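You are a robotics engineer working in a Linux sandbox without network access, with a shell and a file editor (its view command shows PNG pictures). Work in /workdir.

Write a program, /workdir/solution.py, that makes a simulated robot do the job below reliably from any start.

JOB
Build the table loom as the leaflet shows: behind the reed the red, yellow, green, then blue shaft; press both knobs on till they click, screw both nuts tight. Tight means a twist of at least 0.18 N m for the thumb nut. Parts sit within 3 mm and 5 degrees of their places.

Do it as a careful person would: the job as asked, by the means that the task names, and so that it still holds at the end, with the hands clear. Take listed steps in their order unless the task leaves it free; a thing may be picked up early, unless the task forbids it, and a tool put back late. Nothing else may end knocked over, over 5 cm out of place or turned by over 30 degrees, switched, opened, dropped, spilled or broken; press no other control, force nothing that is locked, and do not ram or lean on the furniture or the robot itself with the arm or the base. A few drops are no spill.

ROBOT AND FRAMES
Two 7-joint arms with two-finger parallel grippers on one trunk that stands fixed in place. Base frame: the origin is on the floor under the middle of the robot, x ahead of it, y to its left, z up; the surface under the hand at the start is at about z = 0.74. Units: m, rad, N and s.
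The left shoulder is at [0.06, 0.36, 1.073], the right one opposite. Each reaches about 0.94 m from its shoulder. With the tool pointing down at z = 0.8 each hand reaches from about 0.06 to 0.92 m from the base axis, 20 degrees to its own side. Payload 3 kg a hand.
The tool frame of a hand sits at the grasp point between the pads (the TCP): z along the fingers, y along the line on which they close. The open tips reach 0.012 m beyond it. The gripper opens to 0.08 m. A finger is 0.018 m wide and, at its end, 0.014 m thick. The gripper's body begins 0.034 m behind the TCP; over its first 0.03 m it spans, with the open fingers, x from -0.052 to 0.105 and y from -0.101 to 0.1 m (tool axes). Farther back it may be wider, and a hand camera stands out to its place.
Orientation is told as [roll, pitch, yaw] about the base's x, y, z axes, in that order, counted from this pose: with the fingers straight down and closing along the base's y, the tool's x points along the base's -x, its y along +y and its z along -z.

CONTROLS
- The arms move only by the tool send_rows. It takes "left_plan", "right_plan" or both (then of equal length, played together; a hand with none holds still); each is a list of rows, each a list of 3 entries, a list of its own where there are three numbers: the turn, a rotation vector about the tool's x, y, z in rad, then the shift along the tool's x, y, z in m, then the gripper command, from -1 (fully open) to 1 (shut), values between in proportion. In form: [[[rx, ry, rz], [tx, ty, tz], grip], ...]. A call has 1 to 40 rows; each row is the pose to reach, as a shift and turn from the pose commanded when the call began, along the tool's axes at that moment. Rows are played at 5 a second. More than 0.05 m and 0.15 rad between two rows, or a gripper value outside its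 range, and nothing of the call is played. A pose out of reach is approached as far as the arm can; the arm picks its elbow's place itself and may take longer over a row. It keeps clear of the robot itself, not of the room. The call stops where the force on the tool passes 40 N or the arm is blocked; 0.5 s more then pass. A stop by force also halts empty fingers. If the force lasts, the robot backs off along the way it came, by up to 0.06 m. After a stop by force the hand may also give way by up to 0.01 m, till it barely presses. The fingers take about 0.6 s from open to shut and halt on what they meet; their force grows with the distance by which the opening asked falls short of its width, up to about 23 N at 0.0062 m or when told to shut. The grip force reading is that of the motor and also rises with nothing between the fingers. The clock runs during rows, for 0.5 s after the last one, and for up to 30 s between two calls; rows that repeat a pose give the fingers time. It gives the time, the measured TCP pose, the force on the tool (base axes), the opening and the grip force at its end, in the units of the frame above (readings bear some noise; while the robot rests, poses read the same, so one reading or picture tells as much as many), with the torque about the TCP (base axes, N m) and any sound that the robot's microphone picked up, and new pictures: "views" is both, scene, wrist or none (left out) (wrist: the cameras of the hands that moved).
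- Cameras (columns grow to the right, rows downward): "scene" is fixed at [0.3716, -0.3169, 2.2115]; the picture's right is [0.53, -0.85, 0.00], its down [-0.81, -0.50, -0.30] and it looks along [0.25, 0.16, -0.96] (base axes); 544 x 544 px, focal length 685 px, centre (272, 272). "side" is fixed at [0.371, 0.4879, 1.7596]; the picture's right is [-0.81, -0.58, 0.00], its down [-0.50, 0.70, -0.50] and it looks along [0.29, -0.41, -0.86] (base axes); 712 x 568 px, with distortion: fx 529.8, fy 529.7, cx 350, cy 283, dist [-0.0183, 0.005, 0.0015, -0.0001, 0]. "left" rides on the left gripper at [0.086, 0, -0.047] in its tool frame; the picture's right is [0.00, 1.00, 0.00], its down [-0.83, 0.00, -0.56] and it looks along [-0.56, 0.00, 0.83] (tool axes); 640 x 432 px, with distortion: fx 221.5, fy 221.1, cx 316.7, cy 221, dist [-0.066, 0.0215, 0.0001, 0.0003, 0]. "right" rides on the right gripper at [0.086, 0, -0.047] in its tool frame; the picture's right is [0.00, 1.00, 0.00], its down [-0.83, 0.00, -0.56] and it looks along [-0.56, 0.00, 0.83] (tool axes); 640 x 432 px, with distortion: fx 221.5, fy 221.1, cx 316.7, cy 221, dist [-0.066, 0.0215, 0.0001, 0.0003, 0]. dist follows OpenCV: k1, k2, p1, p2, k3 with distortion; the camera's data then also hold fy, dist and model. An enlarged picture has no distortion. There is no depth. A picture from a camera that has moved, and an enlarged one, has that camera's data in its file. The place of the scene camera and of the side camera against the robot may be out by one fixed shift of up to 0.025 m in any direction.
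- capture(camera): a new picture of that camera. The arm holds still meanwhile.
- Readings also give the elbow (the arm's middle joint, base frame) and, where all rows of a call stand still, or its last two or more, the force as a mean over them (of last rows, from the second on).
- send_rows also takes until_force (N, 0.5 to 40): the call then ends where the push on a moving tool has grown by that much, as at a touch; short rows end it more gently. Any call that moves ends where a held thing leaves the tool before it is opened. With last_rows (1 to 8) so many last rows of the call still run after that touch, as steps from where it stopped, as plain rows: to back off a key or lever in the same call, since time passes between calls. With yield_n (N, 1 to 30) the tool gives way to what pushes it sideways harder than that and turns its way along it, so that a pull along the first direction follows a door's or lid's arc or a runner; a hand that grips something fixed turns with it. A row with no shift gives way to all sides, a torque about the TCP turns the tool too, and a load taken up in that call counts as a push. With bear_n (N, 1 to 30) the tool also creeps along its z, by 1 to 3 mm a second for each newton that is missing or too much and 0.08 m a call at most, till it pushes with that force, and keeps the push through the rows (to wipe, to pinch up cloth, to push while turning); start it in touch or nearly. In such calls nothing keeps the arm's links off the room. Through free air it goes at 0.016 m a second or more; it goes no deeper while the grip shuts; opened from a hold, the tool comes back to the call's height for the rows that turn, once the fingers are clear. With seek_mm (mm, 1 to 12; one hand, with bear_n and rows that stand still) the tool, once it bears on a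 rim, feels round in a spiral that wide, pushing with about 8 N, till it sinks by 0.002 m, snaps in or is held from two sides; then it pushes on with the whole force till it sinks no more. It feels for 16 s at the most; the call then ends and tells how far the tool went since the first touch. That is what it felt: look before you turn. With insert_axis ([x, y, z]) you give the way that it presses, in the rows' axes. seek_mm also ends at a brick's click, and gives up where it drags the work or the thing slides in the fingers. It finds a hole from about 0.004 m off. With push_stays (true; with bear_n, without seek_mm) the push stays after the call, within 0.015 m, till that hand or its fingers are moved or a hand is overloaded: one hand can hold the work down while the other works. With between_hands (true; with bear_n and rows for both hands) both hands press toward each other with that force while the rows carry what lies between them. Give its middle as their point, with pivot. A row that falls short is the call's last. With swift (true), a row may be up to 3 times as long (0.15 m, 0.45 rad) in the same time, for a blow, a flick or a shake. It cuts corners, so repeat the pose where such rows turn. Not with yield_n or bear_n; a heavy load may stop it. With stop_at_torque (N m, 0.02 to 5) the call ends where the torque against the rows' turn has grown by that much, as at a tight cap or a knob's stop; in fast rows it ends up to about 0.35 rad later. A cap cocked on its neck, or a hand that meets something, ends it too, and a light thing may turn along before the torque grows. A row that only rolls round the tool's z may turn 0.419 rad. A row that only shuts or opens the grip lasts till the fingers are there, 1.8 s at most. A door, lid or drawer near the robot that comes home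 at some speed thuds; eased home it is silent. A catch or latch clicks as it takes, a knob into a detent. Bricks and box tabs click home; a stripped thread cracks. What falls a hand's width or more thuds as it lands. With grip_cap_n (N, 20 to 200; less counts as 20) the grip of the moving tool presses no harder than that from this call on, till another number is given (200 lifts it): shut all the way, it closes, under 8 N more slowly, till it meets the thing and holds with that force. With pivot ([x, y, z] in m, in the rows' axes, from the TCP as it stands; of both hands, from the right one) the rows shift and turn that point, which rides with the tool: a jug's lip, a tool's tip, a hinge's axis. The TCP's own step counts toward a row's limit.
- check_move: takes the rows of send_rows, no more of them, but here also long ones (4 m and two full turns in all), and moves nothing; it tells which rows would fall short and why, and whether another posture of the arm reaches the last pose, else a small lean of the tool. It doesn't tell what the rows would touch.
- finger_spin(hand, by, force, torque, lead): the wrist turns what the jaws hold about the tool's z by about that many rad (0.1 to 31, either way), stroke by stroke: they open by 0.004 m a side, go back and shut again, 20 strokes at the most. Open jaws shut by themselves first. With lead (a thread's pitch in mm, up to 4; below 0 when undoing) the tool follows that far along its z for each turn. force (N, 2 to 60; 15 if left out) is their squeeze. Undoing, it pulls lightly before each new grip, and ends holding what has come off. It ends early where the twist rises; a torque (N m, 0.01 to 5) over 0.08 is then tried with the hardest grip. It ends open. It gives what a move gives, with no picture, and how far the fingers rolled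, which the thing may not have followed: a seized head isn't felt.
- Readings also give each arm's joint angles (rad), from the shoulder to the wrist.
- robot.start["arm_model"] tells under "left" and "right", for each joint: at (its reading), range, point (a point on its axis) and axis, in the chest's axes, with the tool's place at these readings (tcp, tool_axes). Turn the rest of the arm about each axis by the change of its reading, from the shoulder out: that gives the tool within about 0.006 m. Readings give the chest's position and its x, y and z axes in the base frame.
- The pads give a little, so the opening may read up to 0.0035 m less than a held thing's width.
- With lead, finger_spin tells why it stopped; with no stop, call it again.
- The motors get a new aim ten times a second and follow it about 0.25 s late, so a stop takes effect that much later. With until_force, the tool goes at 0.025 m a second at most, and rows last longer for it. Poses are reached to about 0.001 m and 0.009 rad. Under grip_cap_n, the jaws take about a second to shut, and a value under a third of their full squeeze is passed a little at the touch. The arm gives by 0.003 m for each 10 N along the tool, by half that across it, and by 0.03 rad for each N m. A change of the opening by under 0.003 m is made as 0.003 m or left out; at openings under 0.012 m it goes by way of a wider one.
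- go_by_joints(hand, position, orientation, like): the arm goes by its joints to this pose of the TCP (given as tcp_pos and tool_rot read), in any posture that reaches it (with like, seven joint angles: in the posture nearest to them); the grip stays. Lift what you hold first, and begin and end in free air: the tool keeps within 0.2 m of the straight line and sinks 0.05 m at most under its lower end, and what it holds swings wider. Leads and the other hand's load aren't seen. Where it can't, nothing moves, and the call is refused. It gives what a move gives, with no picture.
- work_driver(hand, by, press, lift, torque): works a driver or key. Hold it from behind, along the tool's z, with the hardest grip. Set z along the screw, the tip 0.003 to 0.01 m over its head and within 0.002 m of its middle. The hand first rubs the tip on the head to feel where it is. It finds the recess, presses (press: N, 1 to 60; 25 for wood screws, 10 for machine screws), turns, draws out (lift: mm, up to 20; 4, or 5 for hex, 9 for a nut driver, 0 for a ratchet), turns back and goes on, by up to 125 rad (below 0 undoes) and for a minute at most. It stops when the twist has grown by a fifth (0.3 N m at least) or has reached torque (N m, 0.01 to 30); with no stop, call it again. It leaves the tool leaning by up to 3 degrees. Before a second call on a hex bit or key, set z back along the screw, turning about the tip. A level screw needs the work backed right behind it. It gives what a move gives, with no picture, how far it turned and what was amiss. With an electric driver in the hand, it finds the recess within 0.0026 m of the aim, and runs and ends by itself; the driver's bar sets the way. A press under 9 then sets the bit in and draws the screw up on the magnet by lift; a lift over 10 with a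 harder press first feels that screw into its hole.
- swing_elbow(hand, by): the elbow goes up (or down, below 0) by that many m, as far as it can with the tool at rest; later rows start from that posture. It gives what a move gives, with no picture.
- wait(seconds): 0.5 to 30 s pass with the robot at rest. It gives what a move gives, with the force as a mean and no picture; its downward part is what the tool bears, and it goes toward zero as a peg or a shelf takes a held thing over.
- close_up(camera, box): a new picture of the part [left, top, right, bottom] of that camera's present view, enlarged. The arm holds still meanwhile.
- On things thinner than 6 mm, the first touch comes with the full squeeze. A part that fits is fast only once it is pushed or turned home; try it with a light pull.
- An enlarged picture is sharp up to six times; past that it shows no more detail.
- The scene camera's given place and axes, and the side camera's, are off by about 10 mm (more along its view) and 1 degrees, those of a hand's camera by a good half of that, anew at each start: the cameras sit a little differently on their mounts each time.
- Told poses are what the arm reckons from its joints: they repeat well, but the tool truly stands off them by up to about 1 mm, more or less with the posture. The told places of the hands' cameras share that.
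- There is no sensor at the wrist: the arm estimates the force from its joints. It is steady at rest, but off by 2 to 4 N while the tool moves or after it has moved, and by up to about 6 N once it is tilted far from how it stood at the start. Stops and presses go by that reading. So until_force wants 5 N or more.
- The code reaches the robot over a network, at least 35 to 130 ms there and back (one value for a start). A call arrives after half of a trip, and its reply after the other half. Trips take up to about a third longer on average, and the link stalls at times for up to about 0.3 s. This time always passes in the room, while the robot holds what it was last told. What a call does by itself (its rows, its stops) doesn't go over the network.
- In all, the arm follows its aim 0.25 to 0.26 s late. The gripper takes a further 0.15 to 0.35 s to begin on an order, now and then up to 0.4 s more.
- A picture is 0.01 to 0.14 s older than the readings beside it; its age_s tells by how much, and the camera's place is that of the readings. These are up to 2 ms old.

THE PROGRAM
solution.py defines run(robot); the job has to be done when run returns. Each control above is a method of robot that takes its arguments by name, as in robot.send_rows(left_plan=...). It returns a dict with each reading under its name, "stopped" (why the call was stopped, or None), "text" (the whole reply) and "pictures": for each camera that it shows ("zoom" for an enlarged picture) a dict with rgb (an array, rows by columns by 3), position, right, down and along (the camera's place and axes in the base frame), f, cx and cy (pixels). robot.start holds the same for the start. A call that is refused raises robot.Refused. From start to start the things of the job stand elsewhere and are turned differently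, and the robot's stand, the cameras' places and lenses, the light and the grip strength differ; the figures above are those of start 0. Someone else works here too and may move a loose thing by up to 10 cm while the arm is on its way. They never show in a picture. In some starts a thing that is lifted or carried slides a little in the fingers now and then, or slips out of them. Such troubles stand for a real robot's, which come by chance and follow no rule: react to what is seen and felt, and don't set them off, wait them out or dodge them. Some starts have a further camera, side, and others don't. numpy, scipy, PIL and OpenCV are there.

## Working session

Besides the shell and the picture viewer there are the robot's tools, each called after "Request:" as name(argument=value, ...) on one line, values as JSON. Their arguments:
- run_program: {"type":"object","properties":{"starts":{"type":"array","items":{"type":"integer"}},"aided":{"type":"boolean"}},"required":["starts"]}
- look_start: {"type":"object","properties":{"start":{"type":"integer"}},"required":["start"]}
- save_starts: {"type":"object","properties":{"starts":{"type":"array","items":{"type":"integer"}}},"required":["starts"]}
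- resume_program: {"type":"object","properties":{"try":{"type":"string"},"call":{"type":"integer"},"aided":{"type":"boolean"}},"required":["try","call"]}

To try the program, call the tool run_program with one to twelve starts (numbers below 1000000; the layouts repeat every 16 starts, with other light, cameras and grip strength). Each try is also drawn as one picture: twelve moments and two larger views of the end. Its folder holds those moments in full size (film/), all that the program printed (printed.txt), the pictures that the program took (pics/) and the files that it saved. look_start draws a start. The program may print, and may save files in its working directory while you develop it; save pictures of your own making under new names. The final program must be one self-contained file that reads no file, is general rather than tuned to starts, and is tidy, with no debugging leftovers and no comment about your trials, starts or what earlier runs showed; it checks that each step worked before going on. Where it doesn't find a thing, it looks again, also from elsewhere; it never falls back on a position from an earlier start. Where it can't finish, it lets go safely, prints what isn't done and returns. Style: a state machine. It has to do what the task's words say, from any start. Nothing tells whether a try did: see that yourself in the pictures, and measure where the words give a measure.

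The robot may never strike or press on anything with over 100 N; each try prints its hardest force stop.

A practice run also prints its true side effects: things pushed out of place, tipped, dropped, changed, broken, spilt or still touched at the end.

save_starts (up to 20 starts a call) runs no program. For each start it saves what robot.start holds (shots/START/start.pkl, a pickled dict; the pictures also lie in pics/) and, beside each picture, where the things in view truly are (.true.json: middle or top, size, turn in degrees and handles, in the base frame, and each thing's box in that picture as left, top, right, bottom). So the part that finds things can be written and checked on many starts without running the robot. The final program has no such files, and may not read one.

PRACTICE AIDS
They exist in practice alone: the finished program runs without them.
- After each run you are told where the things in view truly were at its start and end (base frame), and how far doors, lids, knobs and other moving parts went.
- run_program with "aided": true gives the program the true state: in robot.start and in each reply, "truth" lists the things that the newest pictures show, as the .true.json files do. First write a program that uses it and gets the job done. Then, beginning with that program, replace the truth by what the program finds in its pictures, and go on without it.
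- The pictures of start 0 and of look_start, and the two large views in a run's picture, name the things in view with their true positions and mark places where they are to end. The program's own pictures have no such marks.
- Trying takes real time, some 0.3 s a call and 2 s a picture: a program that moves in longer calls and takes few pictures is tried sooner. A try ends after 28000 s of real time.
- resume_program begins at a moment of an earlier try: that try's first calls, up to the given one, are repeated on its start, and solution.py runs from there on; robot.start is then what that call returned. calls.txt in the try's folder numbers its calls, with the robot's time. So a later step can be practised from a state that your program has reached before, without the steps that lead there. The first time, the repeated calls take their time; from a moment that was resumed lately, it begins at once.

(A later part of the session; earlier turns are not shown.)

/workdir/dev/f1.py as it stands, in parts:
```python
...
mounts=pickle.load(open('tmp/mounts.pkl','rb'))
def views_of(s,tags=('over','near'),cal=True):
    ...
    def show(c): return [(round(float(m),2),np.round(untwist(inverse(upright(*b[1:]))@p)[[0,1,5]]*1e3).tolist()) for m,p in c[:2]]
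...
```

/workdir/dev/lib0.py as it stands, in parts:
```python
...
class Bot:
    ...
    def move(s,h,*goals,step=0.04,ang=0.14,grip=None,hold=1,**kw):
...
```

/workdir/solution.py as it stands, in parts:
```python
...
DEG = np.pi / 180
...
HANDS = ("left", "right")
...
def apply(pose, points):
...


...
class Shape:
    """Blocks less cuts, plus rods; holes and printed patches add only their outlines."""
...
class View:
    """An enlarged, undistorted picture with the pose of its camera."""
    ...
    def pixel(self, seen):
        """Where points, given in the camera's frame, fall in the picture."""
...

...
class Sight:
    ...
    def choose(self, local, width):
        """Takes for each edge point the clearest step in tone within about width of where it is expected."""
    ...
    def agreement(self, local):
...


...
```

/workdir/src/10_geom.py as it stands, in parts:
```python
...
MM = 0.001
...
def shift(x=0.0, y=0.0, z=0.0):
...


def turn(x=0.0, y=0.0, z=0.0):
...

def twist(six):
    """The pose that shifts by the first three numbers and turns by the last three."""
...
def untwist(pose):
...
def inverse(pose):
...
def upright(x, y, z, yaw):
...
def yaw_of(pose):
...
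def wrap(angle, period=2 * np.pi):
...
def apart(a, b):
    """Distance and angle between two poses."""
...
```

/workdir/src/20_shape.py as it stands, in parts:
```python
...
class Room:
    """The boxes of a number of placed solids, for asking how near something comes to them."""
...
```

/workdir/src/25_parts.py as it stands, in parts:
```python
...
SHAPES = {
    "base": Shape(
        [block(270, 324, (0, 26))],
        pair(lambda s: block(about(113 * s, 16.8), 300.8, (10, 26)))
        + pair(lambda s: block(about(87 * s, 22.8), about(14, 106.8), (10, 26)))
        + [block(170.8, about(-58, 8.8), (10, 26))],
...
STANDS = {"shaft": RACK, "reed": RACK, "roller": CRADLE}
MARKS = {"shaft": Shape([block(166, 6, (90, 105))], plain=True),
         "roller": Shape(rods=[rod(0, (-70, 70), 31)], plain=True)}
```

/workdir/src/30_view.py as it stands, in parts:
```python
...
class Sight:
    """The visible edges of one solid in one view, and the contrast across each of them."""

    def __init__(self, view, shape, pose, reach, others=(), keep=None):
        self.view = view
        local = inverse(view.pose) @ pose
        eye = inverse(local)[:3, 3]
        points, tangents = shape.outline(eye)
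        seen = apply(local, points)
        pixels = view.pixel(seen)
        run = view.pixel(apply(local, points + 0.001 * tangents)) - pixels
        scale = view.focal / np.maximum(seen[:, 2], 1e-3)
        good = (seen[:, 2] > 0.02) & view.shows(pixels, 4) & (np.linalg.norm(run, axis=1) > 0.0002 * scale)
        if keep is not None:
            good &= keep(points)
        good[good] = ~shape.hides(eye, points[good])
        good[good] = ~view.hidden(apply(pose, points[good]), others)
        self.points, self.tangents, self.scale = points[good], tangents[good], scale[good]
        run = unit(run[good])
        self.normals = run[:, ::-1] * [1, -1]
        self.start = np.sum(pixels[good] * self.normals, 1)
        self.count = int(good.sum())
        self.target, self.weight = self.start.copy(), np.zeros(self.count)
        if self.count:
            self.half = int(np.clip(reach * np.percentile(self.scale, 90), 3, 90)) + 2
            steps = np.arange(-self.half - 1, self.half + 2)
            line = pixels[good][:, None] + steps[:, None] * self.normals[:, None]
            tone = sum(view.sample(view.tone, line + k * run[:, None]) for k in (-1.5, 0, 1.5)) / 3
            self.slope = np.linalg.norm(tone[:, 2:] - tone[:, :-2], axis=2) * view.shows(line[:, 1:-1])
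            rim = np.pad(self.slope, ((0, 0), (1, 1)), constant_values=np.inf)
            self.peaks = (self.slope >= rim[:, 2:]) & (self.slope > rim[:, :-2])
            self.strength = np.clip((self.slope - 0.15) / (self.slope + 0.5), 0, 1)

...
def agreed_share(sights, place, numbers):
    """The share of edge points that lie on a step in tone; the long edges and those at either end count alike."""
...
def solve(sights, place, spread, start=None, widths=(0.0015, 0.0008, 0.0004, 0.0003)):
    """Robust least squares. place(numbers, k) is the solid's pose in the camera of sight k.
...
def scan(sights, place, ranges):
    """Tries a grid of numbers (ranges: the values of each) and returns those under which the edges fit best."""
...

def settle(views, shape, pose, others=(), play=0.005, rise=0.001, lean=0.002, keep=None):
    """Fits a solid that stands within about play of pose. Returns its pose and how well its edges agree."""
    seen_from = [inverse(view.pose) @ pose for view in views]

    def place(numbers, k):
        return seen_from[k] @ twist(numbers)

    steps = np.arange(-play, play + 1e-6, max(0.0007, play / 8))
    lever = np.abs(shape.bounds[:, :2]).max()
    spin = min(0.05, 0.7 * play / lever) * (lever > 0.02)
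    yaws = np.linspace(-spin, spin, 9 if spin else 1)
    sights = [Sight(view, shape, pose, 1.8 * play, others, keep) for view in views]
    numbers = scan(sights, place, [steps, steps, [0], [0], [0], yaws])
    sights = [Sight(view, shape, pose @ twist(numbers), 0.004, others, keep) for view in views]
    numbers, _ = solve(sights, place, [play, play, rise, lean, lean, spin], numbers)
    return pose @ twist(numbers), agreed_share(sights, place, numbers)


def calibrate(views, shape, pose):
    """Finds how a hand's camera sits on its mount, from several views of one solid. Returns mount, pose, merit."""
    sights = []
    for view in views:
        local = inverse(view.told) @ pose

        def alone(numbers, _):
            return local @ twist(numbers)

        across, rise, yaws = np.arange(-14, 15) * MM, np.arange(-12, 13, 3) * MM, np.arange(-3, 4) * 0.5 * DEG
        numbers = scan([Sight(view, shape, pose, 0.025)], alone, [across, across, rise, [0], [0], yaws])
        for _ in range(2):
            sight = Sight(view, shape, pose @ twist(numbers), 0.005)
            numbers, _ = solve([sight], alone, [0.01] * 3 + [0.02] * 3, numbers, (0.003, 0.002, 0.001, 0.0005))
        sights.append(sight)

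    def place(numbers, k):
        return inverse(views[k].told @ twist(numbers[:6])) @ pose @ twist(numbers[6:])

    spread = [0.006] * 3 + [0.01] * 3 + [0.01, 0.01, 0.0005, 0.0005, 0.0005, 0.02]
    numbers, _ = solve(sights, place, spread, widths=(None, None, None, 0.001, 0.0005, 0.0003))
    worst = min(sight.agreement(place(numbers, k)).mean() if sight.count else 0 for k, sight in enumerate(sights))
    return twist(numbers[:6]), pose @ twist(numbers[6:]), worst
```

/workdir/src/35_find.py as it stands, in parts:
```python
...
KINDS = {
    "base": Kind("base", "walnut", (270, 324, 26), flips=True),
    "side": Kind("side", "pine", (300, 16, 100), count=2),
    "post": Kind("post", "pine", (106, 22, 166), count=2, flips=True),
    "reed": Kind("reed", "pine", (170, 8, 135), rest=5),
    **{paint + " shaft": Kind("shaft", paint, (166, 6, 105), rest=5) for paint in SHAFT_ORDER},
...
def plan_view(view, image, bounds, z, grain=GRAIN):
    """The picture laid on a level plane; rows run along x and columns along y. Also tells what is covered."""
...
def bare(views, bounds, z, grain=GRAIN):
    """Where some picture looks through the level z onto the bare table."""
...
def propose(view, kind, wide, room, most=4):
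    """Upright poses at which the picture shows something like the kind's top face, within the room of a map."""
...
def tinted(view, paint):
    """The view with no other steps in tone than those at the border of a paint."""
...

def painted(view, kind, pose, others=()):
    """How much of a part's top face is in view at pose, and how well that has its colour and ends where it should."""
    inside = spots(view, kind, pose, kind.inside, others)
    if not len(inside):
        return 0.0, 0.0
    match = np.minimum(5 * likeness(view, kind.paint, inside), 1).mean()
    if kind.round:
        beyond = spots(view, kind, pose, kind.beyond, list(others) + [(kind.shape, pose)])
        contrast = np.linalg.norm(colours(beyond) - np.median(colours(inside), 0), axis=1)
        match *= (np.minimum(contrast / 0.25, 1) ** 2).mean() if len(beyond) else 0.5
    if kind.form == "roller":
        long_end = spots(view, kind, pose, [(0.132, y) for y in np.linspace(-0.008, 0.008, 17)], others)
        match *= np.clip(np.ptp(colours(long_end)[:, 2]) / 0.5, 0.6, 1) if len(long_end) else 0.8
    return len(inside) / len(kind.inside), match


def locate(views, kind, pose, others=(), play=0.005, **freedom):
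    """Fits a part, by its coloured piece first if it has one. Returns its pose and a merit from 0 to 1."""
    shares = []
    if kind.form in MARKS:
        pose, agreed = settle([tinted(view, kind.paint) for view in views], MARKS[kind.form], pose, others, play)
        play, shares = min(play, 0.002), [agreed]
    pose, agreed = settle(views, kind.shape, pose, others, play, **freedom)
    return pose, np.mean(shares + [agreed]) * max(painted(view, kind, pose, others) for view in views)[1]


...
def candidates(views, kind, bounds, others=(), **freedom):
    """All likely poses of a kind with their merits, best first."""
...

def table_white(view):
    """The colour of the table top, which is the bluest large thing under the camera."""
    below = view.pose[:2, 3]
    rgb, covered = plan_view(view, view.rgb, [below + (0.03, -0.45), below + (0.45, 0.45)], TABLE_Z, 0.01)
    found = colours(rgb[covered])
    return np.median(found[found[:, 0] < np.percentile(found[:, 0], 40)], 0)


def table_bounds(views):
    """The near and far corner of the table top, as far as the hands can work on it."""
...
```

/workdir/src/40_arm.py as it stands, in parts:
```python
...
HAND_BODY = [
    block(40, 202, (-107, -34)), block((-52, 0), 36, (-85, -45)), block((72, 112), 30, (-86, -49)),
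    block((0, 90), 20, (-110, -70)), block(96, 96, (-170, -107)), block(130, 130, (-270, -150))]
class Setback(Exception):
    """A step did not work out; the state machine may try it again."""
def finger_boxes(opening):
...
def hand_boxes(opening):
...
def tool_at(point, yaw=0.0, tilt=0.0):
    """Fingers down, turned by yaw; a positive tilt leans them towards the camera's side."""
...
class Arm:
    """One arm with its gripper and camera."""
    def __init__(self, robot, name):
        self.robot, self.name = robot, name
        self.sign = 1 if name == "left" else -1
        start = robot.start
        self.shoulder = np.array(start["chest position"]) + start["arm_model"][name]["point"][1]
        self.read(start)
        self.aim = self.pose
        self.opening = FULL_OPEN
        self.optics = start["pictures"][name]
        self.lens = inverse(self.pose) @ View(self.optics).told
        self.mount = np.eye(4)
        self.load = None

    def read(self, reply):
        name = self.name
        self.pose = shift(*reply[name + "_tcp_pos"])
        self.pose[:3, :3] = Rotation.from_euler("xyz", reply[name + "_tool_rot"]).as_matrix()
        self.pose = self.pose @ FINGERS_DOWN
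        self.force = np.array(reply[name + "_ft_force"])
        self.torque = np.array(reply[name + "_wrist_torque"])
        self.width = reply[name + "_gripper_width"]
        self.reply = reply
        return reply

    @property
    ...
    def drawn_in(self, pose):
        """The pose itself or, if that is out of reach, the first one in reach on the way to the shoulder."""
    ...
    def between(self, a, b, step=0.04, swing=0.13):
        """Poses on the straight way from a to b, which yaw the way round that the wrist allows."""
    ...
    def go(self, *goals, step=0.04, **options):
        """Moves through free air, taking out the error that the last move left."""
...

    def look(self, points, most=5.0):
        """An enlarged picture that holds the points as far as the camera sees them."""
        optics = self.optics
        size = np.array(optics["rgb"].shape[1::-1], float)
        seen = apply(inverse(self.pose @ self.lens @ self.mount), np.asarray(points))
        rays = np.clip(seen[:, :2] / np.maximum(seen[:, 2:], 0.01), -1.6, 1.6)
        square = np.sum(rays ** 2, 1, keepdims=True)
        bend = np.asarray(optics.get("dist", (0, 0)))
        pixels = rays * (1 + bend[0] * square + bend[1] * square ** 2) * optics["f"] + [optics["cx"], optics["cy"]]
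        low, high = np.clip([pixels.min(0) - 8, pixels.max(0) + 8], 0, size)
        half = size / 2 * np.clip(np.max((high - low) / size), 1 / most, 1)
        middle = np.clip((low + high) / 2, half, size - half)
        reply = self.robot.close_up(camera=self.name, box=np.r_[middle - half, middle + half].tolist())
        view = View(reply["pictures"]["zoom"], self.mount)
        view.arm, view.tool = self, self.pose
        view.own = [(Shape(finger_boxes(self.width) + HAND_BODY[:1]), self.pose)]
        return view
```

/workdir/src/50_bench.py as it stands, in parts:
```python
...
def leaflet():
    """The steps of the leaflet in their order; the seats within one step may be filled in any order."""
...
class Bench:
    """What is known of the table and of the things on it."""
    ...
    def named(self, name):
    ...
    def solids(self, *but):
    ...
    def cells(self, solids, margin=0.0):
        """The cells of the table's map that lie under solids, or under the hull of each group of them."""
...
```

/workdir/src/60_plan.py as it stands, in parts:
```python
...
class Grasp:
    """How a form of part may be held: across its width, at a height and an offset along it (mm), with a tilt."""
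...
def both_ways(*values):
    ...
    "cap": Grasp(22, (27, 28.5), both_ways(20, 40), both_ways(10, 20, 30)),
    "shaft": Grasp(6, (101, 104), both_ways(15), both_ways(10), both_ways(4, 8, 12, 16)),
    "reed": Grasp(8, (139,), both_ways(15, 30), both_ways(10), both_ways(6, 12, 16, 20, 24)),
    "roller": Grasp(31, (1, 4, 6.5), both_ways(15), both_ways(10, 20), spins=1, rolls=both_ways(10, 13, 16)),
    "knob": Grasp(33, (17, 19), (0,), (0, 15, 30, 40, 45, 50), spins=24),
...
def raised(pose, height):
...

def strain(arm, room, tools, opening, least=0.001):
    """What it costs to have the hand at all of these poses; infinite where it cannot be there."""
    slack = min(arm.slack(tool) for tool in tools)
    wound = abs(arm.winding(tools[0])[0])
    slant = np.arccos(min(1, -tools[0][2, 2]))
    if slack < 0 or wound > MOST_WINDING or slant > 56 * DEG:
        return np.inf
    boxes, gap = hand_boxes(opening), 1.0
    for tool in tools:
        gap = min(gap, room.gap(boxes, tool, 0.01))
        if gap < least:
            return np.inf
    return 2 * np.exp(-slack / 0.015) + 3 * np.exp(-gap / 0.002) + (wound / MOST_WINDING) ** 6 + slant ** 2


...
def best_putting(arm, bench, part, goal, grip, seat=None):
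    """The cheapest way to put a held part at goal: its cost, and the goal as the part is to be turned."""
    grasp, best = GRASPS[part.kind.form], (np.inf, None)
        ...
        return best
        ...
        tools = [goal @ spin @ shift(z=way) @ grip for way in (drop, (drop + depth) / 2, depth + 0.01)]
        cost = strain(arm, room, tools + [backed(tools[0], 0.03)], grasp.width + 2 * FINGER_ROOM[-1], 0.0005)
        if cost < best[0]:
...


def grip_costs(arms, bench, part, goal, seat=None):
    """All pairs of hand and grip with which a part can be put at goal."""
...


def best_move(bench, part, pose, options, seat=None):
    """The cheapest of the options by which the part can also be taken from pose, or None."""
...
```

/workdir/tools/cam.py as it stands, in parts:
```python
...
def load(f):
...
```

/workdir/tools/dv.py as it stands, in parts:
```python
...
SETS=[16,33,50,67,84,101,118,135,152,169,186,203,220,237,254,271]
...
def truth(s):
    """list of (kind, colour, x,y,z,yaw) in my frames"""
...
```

```bash
cd /workdir; python - <<'EOF'
p='/workdir/src/30_view.py'
s=open(p).read()
old=s[s.index('def settle('):]
new='''def settle(views, shape, pose, spread, others=(), pivot=(0, 0, 0)):
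    """Fits a solid that may have shifted and turned about pivot by as much as spread tells, axis by axis.

    Returns its pose and how well its edges agree.
    """
    there, back = pose @ shift(*pivot), inverse(shift(*pivot))
    seen_from = [inverse(view.pose) @ there for view in views]

    def place(numbers, k):
        return seen_from[k] @ twist(numbers) @ back

    extent = np.abs(shape.corners - pivot).max(0)
    spans = spread * np.r_[1, 1, 1, np.maximum(np.roll(extent, 1), np.roll(extent, 2))]
    steps = np.where((spans >= np.sort(spans)[-3]) & (spans > 0.0012), np.minimum(np.ceil(spans / 0.0007), 8), 0)
    ranges = [np.arange(-count, count + 1) * most / max(count, 1) for count, most in zip(steps, spread)]
    numbers = scan([Sight(view, shape, pose, 1.8 * spans.max(), others) for view in views], place, ranges)
    sights = [Sight(view, shape, there @ twist(numbers) @ back, 0.004, others) for view in views]
    numbers, _ = solve(sights, place, spread, numbers)
    return there @ twist(numbers) @ back, agreed_share(sights, place, numbers)


def standing(shape, play):
    """The spread of a solid that stands on the table within play of where it is expected."""
    lever = np.abs(shape.bounds[:, :2]).max()
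    return np.array([play, play, 0.001, 0.002, 0.002, min(0.05, 0.7 * play / lever) * (lever > 0.02)])


'''+old[old.index('def calibrate('):]
new=new.replace("np.arange(-14, 15) * MM, np.arange(-12, 13, 3) * MM","np.arange(-18, 18.1, 1.2) * MM, np.arange(-12, 13, 3) * MM").replace("Sight(view, shape, pose, 0.025)","Sight(view, shape, pose, 0.03)")
s=s.replace(old,new)
s=s.replace("others=(), keep=None):","others=()):").replace('''        if keep is not None:
            good &= keep(points)
''','')
open(p,'w').write(s)

p='/workdir/src/35_find.py'
s=open(p).read()
s=s.replace("def locate(views, kind, pose, others=(), play=0.005, **freedom):","def locate(views, kind, pose, others=(), play=0.005):")
s=s.replace('''        pose, agreed = settle([tinted(view, kind.paint) for view in views], MARKS[kind.form], pose, others, play)
''','''        mark = MARKS[kind.form]
        pose, agreed = settle([tinted(view, kind.paint) for view in views], mark, pose, standing(mark, play), others)
''')
s=s.replace("settle(views, kind.shape, pose, others, play, **freedom)","settle(views, kind.shape, pose, standing(kind.shape, play), others)")
s=s.replace(", **freedom","")
s=s.replace('''def table_white(view):''','''def rough_place(views, kind, bounds):
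    """Where the views on the whole put a large part, however their cameras sit; None if they show none."""
    wide = np.array(bounds) + [[-kind.margin], [kind.margin]]
    room = np.ones(plan_view(views[0], views[0].tone, wide, 0)[1].shape, bool)
    found = sorted((p for view in views for p in propose(view, kind, wide, room, 1)), key=lambda p: -p[0])
    if not found:
        return None
    best = found[0][1]
    alike = np.array([(*pose[:2, 3], wrap(yaw_of(pose) - yaw_of(best), np.pi)) for _, pose in found])
    x, y, yaw = alike[np.all(np.abs(alike - alike[0]) < (0.03, 0.03, 0.06), 1)].mean(0)
    return upright(x, y, kind.rest, yaw_of(best) + yaw)


def table_white(view):''')
open(p,'w').write(s)
EOF
cat > dev/c1.py <<'EOF'
import sys;sys.path.insert(0,'tools');sys.path.insert(0,'dev')
from f1 import *
for s in [SETS[int(a)] for a in sys.argv[1:]]:
    b=upright(*[t for t in truth(s) if t[0]=='base'][0][1:]);t0=time.time()
    def err(p): 
        e=untwist(inverse(b)@p);return np.round([e[0]*1e3,e[1]*1e3,wrap(e[5],np.pi)*1e3]).tolist()
    first=views_of(s,('wide','near'),False)[:4];tb=table_bounds(first);r=rough_place(first,KINDS['base'],tb);line=[err(r)]
    cal=views_of(s,('cal',),False)
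    for h,vs in (('left',cal[:4]),('right',cal[4:])):
        r2=rough_place(vs,KINDS['base'],r[:2,3]+[[-.06],[.06]])
        res=[calibrate(vs,SHAPES['base'],r2@turn(z=f)) for f in (0,np.pi)]
        M,P,m=max(res,key=lambda x:x[2])
        line+=[h,err(r2),[round(float(x[2]),2) for x in res],'flipOK' if apart(P,b)[1]<1 else 'FLIP!!',np.round(untwist(inverse(mounts[s,h])@M)*1e3,1).tolist()]
    print(s,'%.0fs'%(time.time()-t0),*line,flush=True)
EOF
export OMP_NUM_THREADS=1; (python dev/c1.py 0 1 2 3 4 5 6 7 > tmp/o1 2>&1 &) ; python dev/c1.py 8 9 10 11 12 13 14 15 > tmp/o2 2>&1; sleep 6; cat tmp/o1 tmp/o2 | sed 's/\.0,/,/g; s/\.0\]/]/g; s/, /,/g'
```

```text
16 8s [4,-5,6] left [2,-1,11] [0.88,0.6] flipOK [-0.1,0.2,-0.2,0.1,0.2,-0.3] right [1,-1,-3] [0.81,0.57] flipOK [-0.1,0.2,-0.1,0.3,0.2,-0]
33 8s [-1,-3,-13] left [-0,-1,1] [0.65,0.87] flipOK [-0.1,0.3,-0.5,0.1,0.3,-0.4] right [0,1,-17] [0.67,0.87] flipOK [-0,0,0,0.1,0.2,-0.1]
50 7s [4,-5,11] left [0,2,14] [0.64,0.88] flipOK [-0,0.3,-0.3,0.3,0.1,-0.4] right [-4,2,23] [0.64,0.86] flipOK [0,0,-0,-0,-0,0.1]
67 8s [4,0,12] left [1,2,12] [0.58,0.79] flipOK [-0.2,0.2,-0.5,0.1,0.5,0.1] right [0,-1,12] [0.63,0.85] flipOK [-0.1,0.1,-0.2,0.1,0.3,-0.2]
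84 8s [3,-7,-10] left [1,-2,-10] [0.65,0.84] flipOK [0.1,-0.3,0.6,0.2,-0.5,0.5] right [-2,25,-10] [0.5,0.5] FLIP!! [0.3,0.1,0.2,0.5,-0.9,0.2]
101 7s [1,-1,13] left [-1,3,1] [0.64,0.87] flipOK [0,0.3,-0.4,0.3,-0,-0.1] right [-0,-1,20] [0.62,0.84] flipOK [-0,-0,-0.1,-0.1,0,-0]
118 8s [3,3,-4] left [-2,5,-4] [0.63,0.86] flipOK [-0.1,0.1,-0.2,0.1,0.2,-0.4] right [1,1,-4] [0.65,0.91] flipOK [-0,0.2,-0.1,0.2,0.1,0]
135 8s [-2,8,4] left [1,-1,18] [0.62,0.85] flipOK [0.1,0.2,-0.2,0.2,-0.4,0.5] right [-1,-1,-0] [0.64,0.85] flipOK [0,0.2,-0.2,0.1,-0.2,0.3]
152 8s [4,-2,4] left [1,0,4] [0.61,0.83] flipOK [-0,0.2,-0.2,0.2,0,-0.2] right [-0,-2,4] [0.59,0.85] flipOK [-0,0.1,-0.2,0.2,0.1,-0.2]
169 7s [-3,9,8] left [27,13,-6] [0.27,0.07] FLIP!! [-5,10.5,-15.9,-6.5,33.8,-89.5] right [-6,7,8] [0.65,0.85] flipOK [0.1,0,0,0.1,-0.1,-0.1]
186 8s [1,0,8] left [-14,1,-4] [0.81,0.63] flipOK [-0.1,0.3,-0.2,0.4,0.3,-0.2] right [0,1,14] [0.9,0.68] flipOK [-0,-0,0.1,0.1,0.1,-0.1]
203 8s [14,-7,14] left [1,-0,5] [0.62,0.84] flipOK [0,0.4,-0.4,0.5,-0.1,0.3] right [1,11,-1559] [0.07,0.08] FLIP!! [0.5,2,14.2,5.7,-10.6,-9.7]
220 7s [-2,-5,-1] left [-0,-4,-1] [0.64,0.87] flipOK [-0,0.2,-0.3,0.1,0.1,-0.1] right [1,-7,-1] [0.63,0.83] flipOK [0,0.2,-0.4,0,-0.1,0]
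237 7s [-1,3,-2] left [-1,0,-2] [0.62,0.86] flipOK [-0.1,0.7,-0.9,0.6,0.5,-1.4] right [-1,4,7] [0.67,0.89] flipOK [-0,0.1,-0.1,0.1,0.1,-0.2]
254 8s [-0,1,-6] left [-0,0,-6] [0.66,0.88] flipOK [-0.1,0.3,-0.4,0.2,0.3,-0.5] right [0,-0,-16] [0.67,0.91] flipOK [-0.1,0.1,-0.1,0.2,0.2,-0.1]
271 8s [-6,7,1] left [1,1,1] [0.6,0.85] flipOK [-0,-0,-0,-0.1,0,-0] right [-0,0,1] [0.63,0.84] flipOK [-0.1,0.3,-0.4,0.1,0.2,-0.2]
```

```bash
cd /workdir; python - <<'EOF'
p='/workdir/src/40_arm.py'
s=open(p).read()
s=s.replace('''        self.optics = start["pictures"][name]
        self.lens = inverse(self.pose) @ View(self.optics).told
        self.mount = np.eye(4)
        self.load = None
''','''        picture = start["pictures"][name]
        self.frame = np.array(picture["rgb"].shape[1::-1], float)
        self.optics = picture["f"], np.array([picture["cx"], picture["cy"]]), picture.get("dist", (0, 0))
        self.lens = inverse(self.pose) @ View(picture).told
        self.mount, self.white = np.eye(4), np.zeros(3)
        self.home = tool_at((0.38, 0.42 * self.sign, 1.1))
        self.load, self.held = None, None
''')
s=s.replace('''        self.reply = reply
        return reply
''','''        self.told = reply["text"]
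        return reply
''')
old=s[s.index("    def look(self"):]
new='''    def look(self, points, most=5.0):
        """An enlarged picture that holds the points as far as the camera sees them."""
        focal, centre, bend = self.optics
        seen = apply(inverse(self.pose @ self.lens @ self.mount), np.asarray(points))
        rays = np.clip(seen[:, :2] / np.maximum(seen[:, 2:], 0.01), -1.6, 1.6)
        square = np.sum(rays ** 2, 1, keepdims=True)
        pixels = rays * (1 + bend[0] * square + bend[1] * square ** 2) * focal + centre
        low, high = np.clip([pixels.min(0) - 8, pixels.max(0) + 8], 0, self.frame)
        half = self.frame / 2 * np.clip(np.max((high - low) / self.frame), 1 / most, 1)
        middle = np.clip((low + high) / 2, half, self.frame - half)
        reply = self.robot.close_up(camera=self.name, box=np.r_[middle - half, middle + half].tolist())
        view = View(reply["pictures"]["zoom"], self.mount)
        view.white = self.white
        view.own = [(Shape(finger_boxes(self.width) + HAND_BODY[:1]), self.pose)]
        return view


'''
s=s.replace(old,new)
open(p,'w').write(s)
p='/workdir/src/60_plan.py'
s=open(p).read()
s=s.replace("rolls=both_ways(10, 13, 16)","rolls=both_ways(10, 12, 14, 16)").replace("Grasp(31, (1, 4, 6.5)","Grasp(31, (1, 4, 7)")
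s=s.replace("def strain(arm, room, tools, opening, least=0.001):","def strain(arm, room, tools, opening):").replace("if gap < least:","if gap < 0:").replace("FINGER_ROOM[-1], 0.0005)","FINGER_ROOM[-1])")
s=s.replace('''"shaft": Grasp(6, (101, 104), both_ways(15), both_ways(10)''','''"shaft": Grasp(6, (101, 104), (-12,), both_ways(10)''')
s=s.replace('''def grip_costs(arms, bench, part, goal, seat=None):''','''def ways_to_put(arms, bench, part, goal, seat=None):''')
s+='''def spots_to_park(bench, part, keep_clear=()):
    """Upright poses on the free table, with room around them, nearest to the part first."""
    grain, margin = 0.03, 0.022
    blocked = ~bench.free | bench.cells([[solid] for solid in bench.solids(part)], margin)
    blocked |= bench.cells(keep_clear, margin)
    blocked[:5], blocked[:, :10], blocked[:, -10:] = True, True, True
    front, right = bench.bounds[0] + (0.012 + part.shape.bounds[1, 1], 0.0)
    yaws = [0] if part.kind.round else np.arange(0, np.pi * (1 + part.kind.flips), np.pi / 4)
    poses = [upright(x, y, TABLE_Z, yaw) for x in np.arange(front, 0.9, grain)
             for y in np.arange(right, bench.bounds[1, 1], grain) for yaw in yaws]
    for pose in sorted(poses, key=lambda pose: apart(pose, part.pose)[0]):
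        corners = apply(pose, part.shape.corners)[:, :2]
        if np.all((corners > bench.bounds[0]) & (corners < bench.bounds[1])):
            if not (bench.cells([[(part.shape, pose)]]) & blocked).any():
                yield pose


def parking_move(arms, bench, part, onward=None, keep_clear=()):
    """A move to a free spot; with onward, to one from which one of these ways to a seat can follow."""
    best, found = None, 0
    for spot in spots_to_park(bench, part, keep_clear):
        second = best_move(bench, part, spot, onward) if onward else None
        if onward and not second:
            continue
        first = best_move(bench, part, part.pose, ways_to_put(arms, bench, part, spot))
        if first:
            first.cost += (second.cost if second else 0) + 4 * apart(spot, part.pose)[0]
            best, found = min(first, best or first, key=lambda move: move.cost), found + 1
            if found == 12:
                break
    return best


'''
open(p,'w').write(s)
EOF
cat > src/70_hands.py <<'EOF'
# ---------------------------------------------------------------- moving about and looking

CARRY_ROOM = 0.03
SURE = 0.45


def patch(y, half, xs=(0.49, 1.05)):
    """The corners of a strip across the table."""
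    return [(x, y + side * half, TABLE_Z) for x in xs for side in (-1, 1)]


class Hands:
    """Both arms at the bench: their ways through free air and what their cameras find."""

    def __init__(self, robot):
        self.robot = robot
        self.arms = [Arm(robot, name) for name in HANDS]
        self.bench = None

    def other(self, arm):
        return self.arms[arm is self.arms[0]]

    def route(self, arm, goal):
        """The lowest way up, across and down that keeps hand and load clear of the known things."""
        if not self.bench:
            return [goal]
        room, hand = self.bench.room(arm.load), hand_boxes(arm.width)

        def gap(tool):
            gaps = [room.gap(hand, tool)]
            if arm.load:
                gaps.append(room.gap(arm.load.shape.filled, tool @ arm.held))
            return min(gaps)

        start, best = arm.pose, (-np.inf, None)
        ends = gap(start), gap(goal)
        for level in min(start[2, 3], goal[2, 3]) + np.arange(0, 0.42, 0.03):
            tops = [arm.drawn_in(raised(end, max(0, level - end[2, 3]))) for end in (start, goal)]
            legs = ((start, tops[0], ends[0]), (*tops, CARRY_ROOM), (tops[1], goal, ends[1]))
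            lack = min(gap(tool) - min(needed, CARRY_ROOM) for a, b, needed in legs
                       for tool in arm.between(a, b, step=0.02))
            if lack > best[0] + 0.001:
                best = lack, tops + [goal]
            if lack > -0.002:
                break
        return best[1]

    def travel(self, arm, goal):
        """Takes a hand to a pose in free air, after sending the other one out of the way."""
        idle = self.other(arm)
        if apart(idle.pose, idle.home)[0] > 0.02:
            self.cross(idle, idle.home)
        self.cross(arm, goal)

    def cross(self, arm, goal):
        if apart(arm.pose, goal)[0] < 0.03 and apart(arm.pose, goal)[1] < 0.1:
            stopped = arm.go(goal, step=0.015)
        else:
            stopped = arm.go(*self.route(arm, goal), step=0.035 if arm.load else 0.045)
        distance, angle = apart(arm.pose, goal)
        if stopped or distance > 0.01 or angle > 0.08:
            raise Setback(f"the {arm.name} hand did not get to its place: {stopped or 'out of reach'}")

    def look_from_above(self, y, half=0.2):
        """A view straight down on a strip of the table, by the nearer hand."""
        arm = self.arms[y < 0]
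        self.travel(arm, arm.drawn_in(tool_at((0.72, y, 1.16), np.pi, 28 * DEG)))
        return arm.look(patch(y, half))

    def look_from_front(self, y, half=0.22):
        arm = self.arms[y < 0]
        self.travel(arm, arm.drawn_in(tool_at((0.6, y, 1.13))))
        return arm.look(patch(y, half))

    def find_table(self, aside):
        """Looks over the table with both cameras. Returns its bounds and about where the base lies."""
        views = []
        for arm in self.arms:
            y = 0.25 * arm.sign + aside
            self.cross(arm, tool_at((0.6, y, 1.13)))
            wide = arm.look(patch(y, 0.7))
            arm.white = wide.white = table_white(wide)
            views += [wide, arm.look(patch(y, 0.22))]
        bounds = table_bounds(views)
        return bounds, rough_place(views, KINDS["base"], bounds)

    def calibrate(self, arm, base):
        """Learns how a camera sits on its hand by looking at the base from four sides. Returns the base's pose."""
        shape, s, views = SHAPES["base"], arm.sign, []
        corners = apply(base @ shift(z=0.02), shape.corners * 1.08)
        for x, y, z, yaw, tilt in ((-0.14, -0.03, 1.0, 60, 0), (-0.1, 0, 1.0, 0, 0), (-0.1, 0.04, 1.0, -90, 0),
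                                   (-0.09, 0.02, 1.02, -175, 22)):
            self.travel(arm, arm.drawn_in(tool_at((base[0, 3] + x, base[1, 3] + y * s, z), yaw * s * DEG, tilt * DEG)))
            views.append(arm.look(corners))
        for guess in (base, rough_place(views, KINDS["base"], base[:2, 3] + [[-0.12], [0.12]])):
            if guess is not None:
                fits = [calibrate(views, shape, guess @ turn(z=flip)) for flip in (0, np.pi)]
                mount, pose, merit = max(fits, key=lambda fit: fit[2])
                if merit > 0.72:
                    arm.mount = mount
                    return pose
        raise Setback(f"the {arm.name} camera does not make out the base")

    def sweep(self, aside=0.0):
        """Views of the whole table from above and from the front."""
        right, left = self.bench.bounds[:, 1] + (0.26, -0.16)
        ys = np.linspace(left, right, 5) + aside
        views = []
        for strip in (ys[ys >= 0], ys[ys < 0][::-1]):
            views += [self.look_from_above(y) for y in strip[::-1]]
            views += [self.look_from_front(y) for y in strip[::2]]
        return views

    def spot(self, views, name, bounds=None):
        """Enters in the bench those parts of a kind that it lacks and that the views show."""
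        bench, kind = self.bench, KINDS[name]
        if len(bench.named(name)) < kind.count:
            for merit, pose in candidates(views, kind, bench.bounds if bounds is None else bounds, bench.solids()):
                fixed = [solid for solid in bench.solids() if solid[0] is not STANDS.get(kind.form)]
                clear = Room(fixed).gap(kind.shape.filled, pose) > -0.006
                if merit > SURE and clear and len(bench.named(name)) < kind.count:
                    bench.add(name, pose)
        return len(bench.named(name)) == kind.count

    def study(self, arm, shape, pose):
        """Views of a solid: the whole of it and, where it is long, each end enlarged."""
        views = [arm.look(apply(pose, shape.corners + 0.012 * np.sign(shape.corners - shape.bounds.mean(0))))]
        if shape.bounds[1, 0] > 0.05:
            for end in shape.bounds[:, 0]:
                near = np.c_[np.clip(shape.corners[:, 0], end - 0.06, end + 0.06), shape.corners[:, 1:]]
                views.append(arm.look(apply(pose, near)))
        return views


EOF
cat > src/90_machine.py <<'EOF'
# ---------------------------------------------------------------- the state machine

class Builder(Hands):
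    """Each state is a method that does one step, checks it and returns the name of the next state."""

    def __init__(self, robot):
        super().__init__(robot)
        self.steps = leaflet()
        self.move = None
        self.surveys = 0

    def survey(self):
        aside, self.surveys = (0, 0.12, -0.12)[self.surveys % 3], self.surveys + 1
        bounds, base = self.find_table(aside)
        if base is None:
            raise Setback("the base is not in sight")
        for arm in self.arms[::-1]:
            base = self.calibrate(arm, base)
        self.bench = bench = Bench(bounds)
        bench.add("base", base)
        views = self.sweep()
        bench.bounds[0, 0] = table_bounds(views)[0, 0]
        for name in KINDS:
            self.spot(views, name)
        bench.free = bare(views, bench.bounds, TABLE_Z) | bench.cells([[solid] for solid in bench.solids()], 0.025)
        return "clear"

    def run(self, state="survey"):
        while state != "done":
            state = getattr(self, state)()


def run(robot):
    Builder(robot).run()
EOF
cat > tools/build.py <<'EOF'
"""build.py [final] | [dev] [resume=RUNDIR:N] [stop=STATE[:count]] [x=dev/file.py] [state=NAME] [pics]"""
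import sys,glob,base64,pickle,os
os.chdir('/workdir')
src=''.join(open(f).read() for f in sorted(glob.glob('src/*.py')))
args=dict((a.split('=',1)+[''])[:2] for a in sys.argv[1:])
if 'final' in args:
    open('solution.py','w').write(src.rstrip()+'\n');sys.exit()
conf=dict(stop=args.get('stop'),state=args.get('state'),pics='pics' in args,blob=None)
if 'resume' in args:
    d,n=args['resume'].split(':');d=glob.glob(f'runs/{d}*')[0]
    f=glob.glob(f'{d}/ck_{int(n):03d}_*.pkl')[0];conf['blob']=base64.b64encode(open(f,'rb').read()).decode()
    print('resume',os.path.basename(d),os.path.basename(f))
src+='\n\nCONF=%r\n'%conf+open('dev/wrap.py').read()
if 'x' in args: src+='\n'+open(args['x']).read()
open('solution.py','w').write(src)
EOF
cat > dev/wrap.py <<'EOF'
import pickle,base64,io,sys,time,traceback,types
from PIL import Image
np.set_printoptions(precision=1,suppress=True,linewidth=200)
class Proxy:
    def __init__(s,robot): s.r=robot;s.calls=0;s.start=robot.start;s.Refused=robot.Refused;s.t=0;s.last=None
    def __getattr__(s,n):
        f=getattr(s.r,n)
        def g(**k):
            s.calls+=1;r=f(**k);s.t=r.get('t',s.t);s.last=r
            return r
        return g
class Pk(pickle.Pickler):
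    def persistent_id(s,o):
        if isinstance(o,Proxy): return 'robot'
        if isinstance(o,type) and o.__name__ in globals() and globals()[o.__name__] is o and o.__module__==Builder.__module__: return 'c:'+o.__name__
        if isinstance(o,Kind): return 'k:'+[n for n in KINDS if KINDS[n] is o][0]
        if isinstance(o,Shape):
            for d in ('SHAPES','STANDS'):
                for n,v in globals()[d].items():
                    if v is o: return 's:%s:%s'%(d,n)
class Un(pickle.Unpickler):
    def persistent_load(s,p):
        if p=='robot': return s.robot
        p=p.split(':')
        return globals()[p[1]] if p[0]=='c' else KINDS[p[1]] if p[0]=='k' else globals()[p[1]][p[2]]
def dumps(o):
    import zlib;b=io.BytesIO();Pk(b).dump(o);return zlib.compress(b.getvalue())
def loads(b,robot):
    import zlib;u=Un(io.BytesIO(zlib.decompress(b)));u.robot=robot;return u.load()
def six(p): return untwist(p)*1e3
def overlay(views,solids,name):
    tiles=[]
    for v in views:
        img=np.ascontiguousarray(v.rgb.astype(np.uint8))
        for k,(shape,pose) in enumerate(solids):
            S=Sight(v,shape,pose,0.002,solids[:k]+solids[k+1:]);L=inverse(v.pose)@pose
            if not S.count: continue
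            S.choose(L,0.0003)
            for p,o in zip(v.pixel(apply(L,S.points)),S.agreement(L)): cv2.circle(img,tuple(int(round(a*16)) for a in p),10,(0,255,0) if o else (255,0,0),-1,shift=4)
        tiles.append(cv2.resize(img,(640,432)) if img.shape[:2]!=(432,640) else img)
    Image.fromarray(np.hstack(tiles)).save('ov_%s.jpg'%name,quality=90)
class Stop(BaseException): pass
def run(robot):
    global P
    P=Proxy(robot);n=0;state='survey'
    if CONF['blob']:
        b,state,n,P.calls=loads(base64.b64decode(CONF['blob']),P);state=CONF['state'] or state
        fresh={s.name:s for step in leaflet() for s in step}
        for step in b.steps:
            for s in step:
                for k,v in fresh[s.name].__dict__.items():
                    if k!='part' and (k in('pose','depth','drop') or not hasattr(s,k)): setattr(s,k,v)
    else: b=Builder(P)
    seen={};count=[n];stop=(CONF['stop'] or '').split(':')
    def hook(name):
        f=getattr(Builder,name)
        def g(self):
            seen[name]=seen.get(name,0)+1;count[0]+=1
            open('ck_%03d_%s_call%d.pkl'%(count[0],name,P.calls),'wb').write(dumps((self,name,count[0]-1,P.calls)))
            if name==stop[0] and seen[name]>=int((stop+['1'])[1]): print('STOP at',count[0],name,'call',P.calls);raise Stop
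            m=self.move
            print('[%d] %s c%d t%.0f'%(count[0],name,P.calls,P.t),(m.seat.name if m.seat else 'park '+m.part.name)+' '+m.arm.name[0] if m and name=='sight' else '')
            return f(self)
        setattr(Builder,name,g)
    for name in set(getattr(Builder,'STATES',('survey','clear')))|{state}:
        if not hasattr(Builder,name): setattr(Builder,name,lambda s:'done')
        hook(name)
    try: b.run(state)
    except Stop: pass
EOF
cat > dev/x1.py <<'EOF'
def clear(self):
    for p in self.bench.parts: print(p.name,np.round(p.pose[:3,3],4).tolist(),round(yaw_of(p.pose)/DEG,1))
    print(self.bench.bounds.tolist())
    Image.fromarray((self.bench.free*255).astype('uint8')).save('free.png')
    return 'done'
Builder.clear=clear
EOF
python tools/build.py x=dev/x1.py; python -c "import solution"
```

```text
(no output)
```

Request:
run_program(starts=[1])

```text
start 1: the program crashed; ended at 43 s after 25 calls; force stops 0; side effects: none; picture: runs/013_start1/film.png
truly, at the start (base frame, m): loom base middle [0.784, -0.063, 0.753], turned -92.0 degrees; loom side middle [0.788, 0.372, 0.79], turned -92.0 degrees; breast beam middle [0.839, 0.122, 0.753], turned -175.0 degrees; castle post middle [0.906, -0.457, 0.837], turned -95.0 degrees; loom side middle [0.737, 0.483, 0.79], turned -85.0 degrees; breast beam middle [0.759, 0.174, 0.753], turned 4.0 degrees; castle post middle [0.867, -0.557, 0.837], turned -68.0 degrees; cloth roller middle [0.588, -0.373, 0.761], turned 0.0 degrees; warp roller middle [0.662, -0.373, 0.761], turned 180.0 degrees; red heddle shaft middle [0.84, -0.34, 0.797], turned -90.0 degrees; yellow heddle shaft middle [0.756, -0.34, 0.797], turned -90.0 degrees; green heddle shaft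 middle [0.882, -0.34, 0.797], turned -90.0 degrees; blue heddle shaft middle [0.798, -0.34, 0.797], turned -90.0 degrees; loom reed middle [0.924, -0.34, 0.812], turned -90.0 degrees; reed cap middle [0.813, 0.244, 0.752], turned -2.0 degrees; castle top middle [0.83, 0.307, 0.748], turned -4.0 degrees
truly, at the end (base frame, m): loom base middle [0.784, -0.063, 0.753], turned -92.0 degrees; loom side middle [0.788, 0.372, 0.79], turned -92.0 degrees; breast beam middle [0.839, 0.122, 0.753], turned -175.0 degrees; castle post middle [0.906, -0.457, 0.837], turned -95.0 degrees; loom side middle [0.737, 0.483, 0.79], turned -85.0 degrees; breast beam middle [0.759, 0.174, 0.753], turned 4.0 degrees; castle post middle [0.867, -0.557, 0.837], turned -68.0 degrees; cloth roller middle [0.588, -0.373, 0.761], turned 0.0 degrees; warp roller middle [0.662, -0.373, 0.761], turned 180.0 degrees; red heddle shaft middle [0.84, -0.34, 0.797], turned -90.0 degrees; yellow heddle shaft middle [0.756, -0.34, 0.797], turned -90.0 degrees; green heddle shaft middle [0.882, -0.34, 0.797], turned -90.0 degrees; blue heddle shaft middle [0.798, -0.34, 0.797], turned -90.0 degrees; loom reed middle [0.924, -0.34, 0.812], turned -90.0 degrees; reed cap middle [0.813, 0.244, 0.752], turned -2.0 degrees; castle top middle [0.83, 0.307, 0.748], turned -4.0 degrees
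[1] survey c0 t0 
Traceback (most recent call last):
  File "solution.py", line 1380, in run
    try: b.run(state)
         ~~~~~^^^^^^^
  File "solution.py", line 1305, in run
    state = getattr(self, state)()
  File "solution.py", line 1375, in g
    return f(self)
  File "solution.py", line 1296, in survey
    views = self.sweep()
  File "solution.py", line 1251, in sweep
    views += [self.look_from_above(y) for y in strip[::-1]]
              ~~~~~~~~~~~~~~~~~~~~^^^
  File "solution.py", line 1207, in look_from_above
    arm = self.arms[y < 0]
          ~~~~~~~~~^^^^^^^
TypeError: list indices must be integers or slices, not numpy.bool
```

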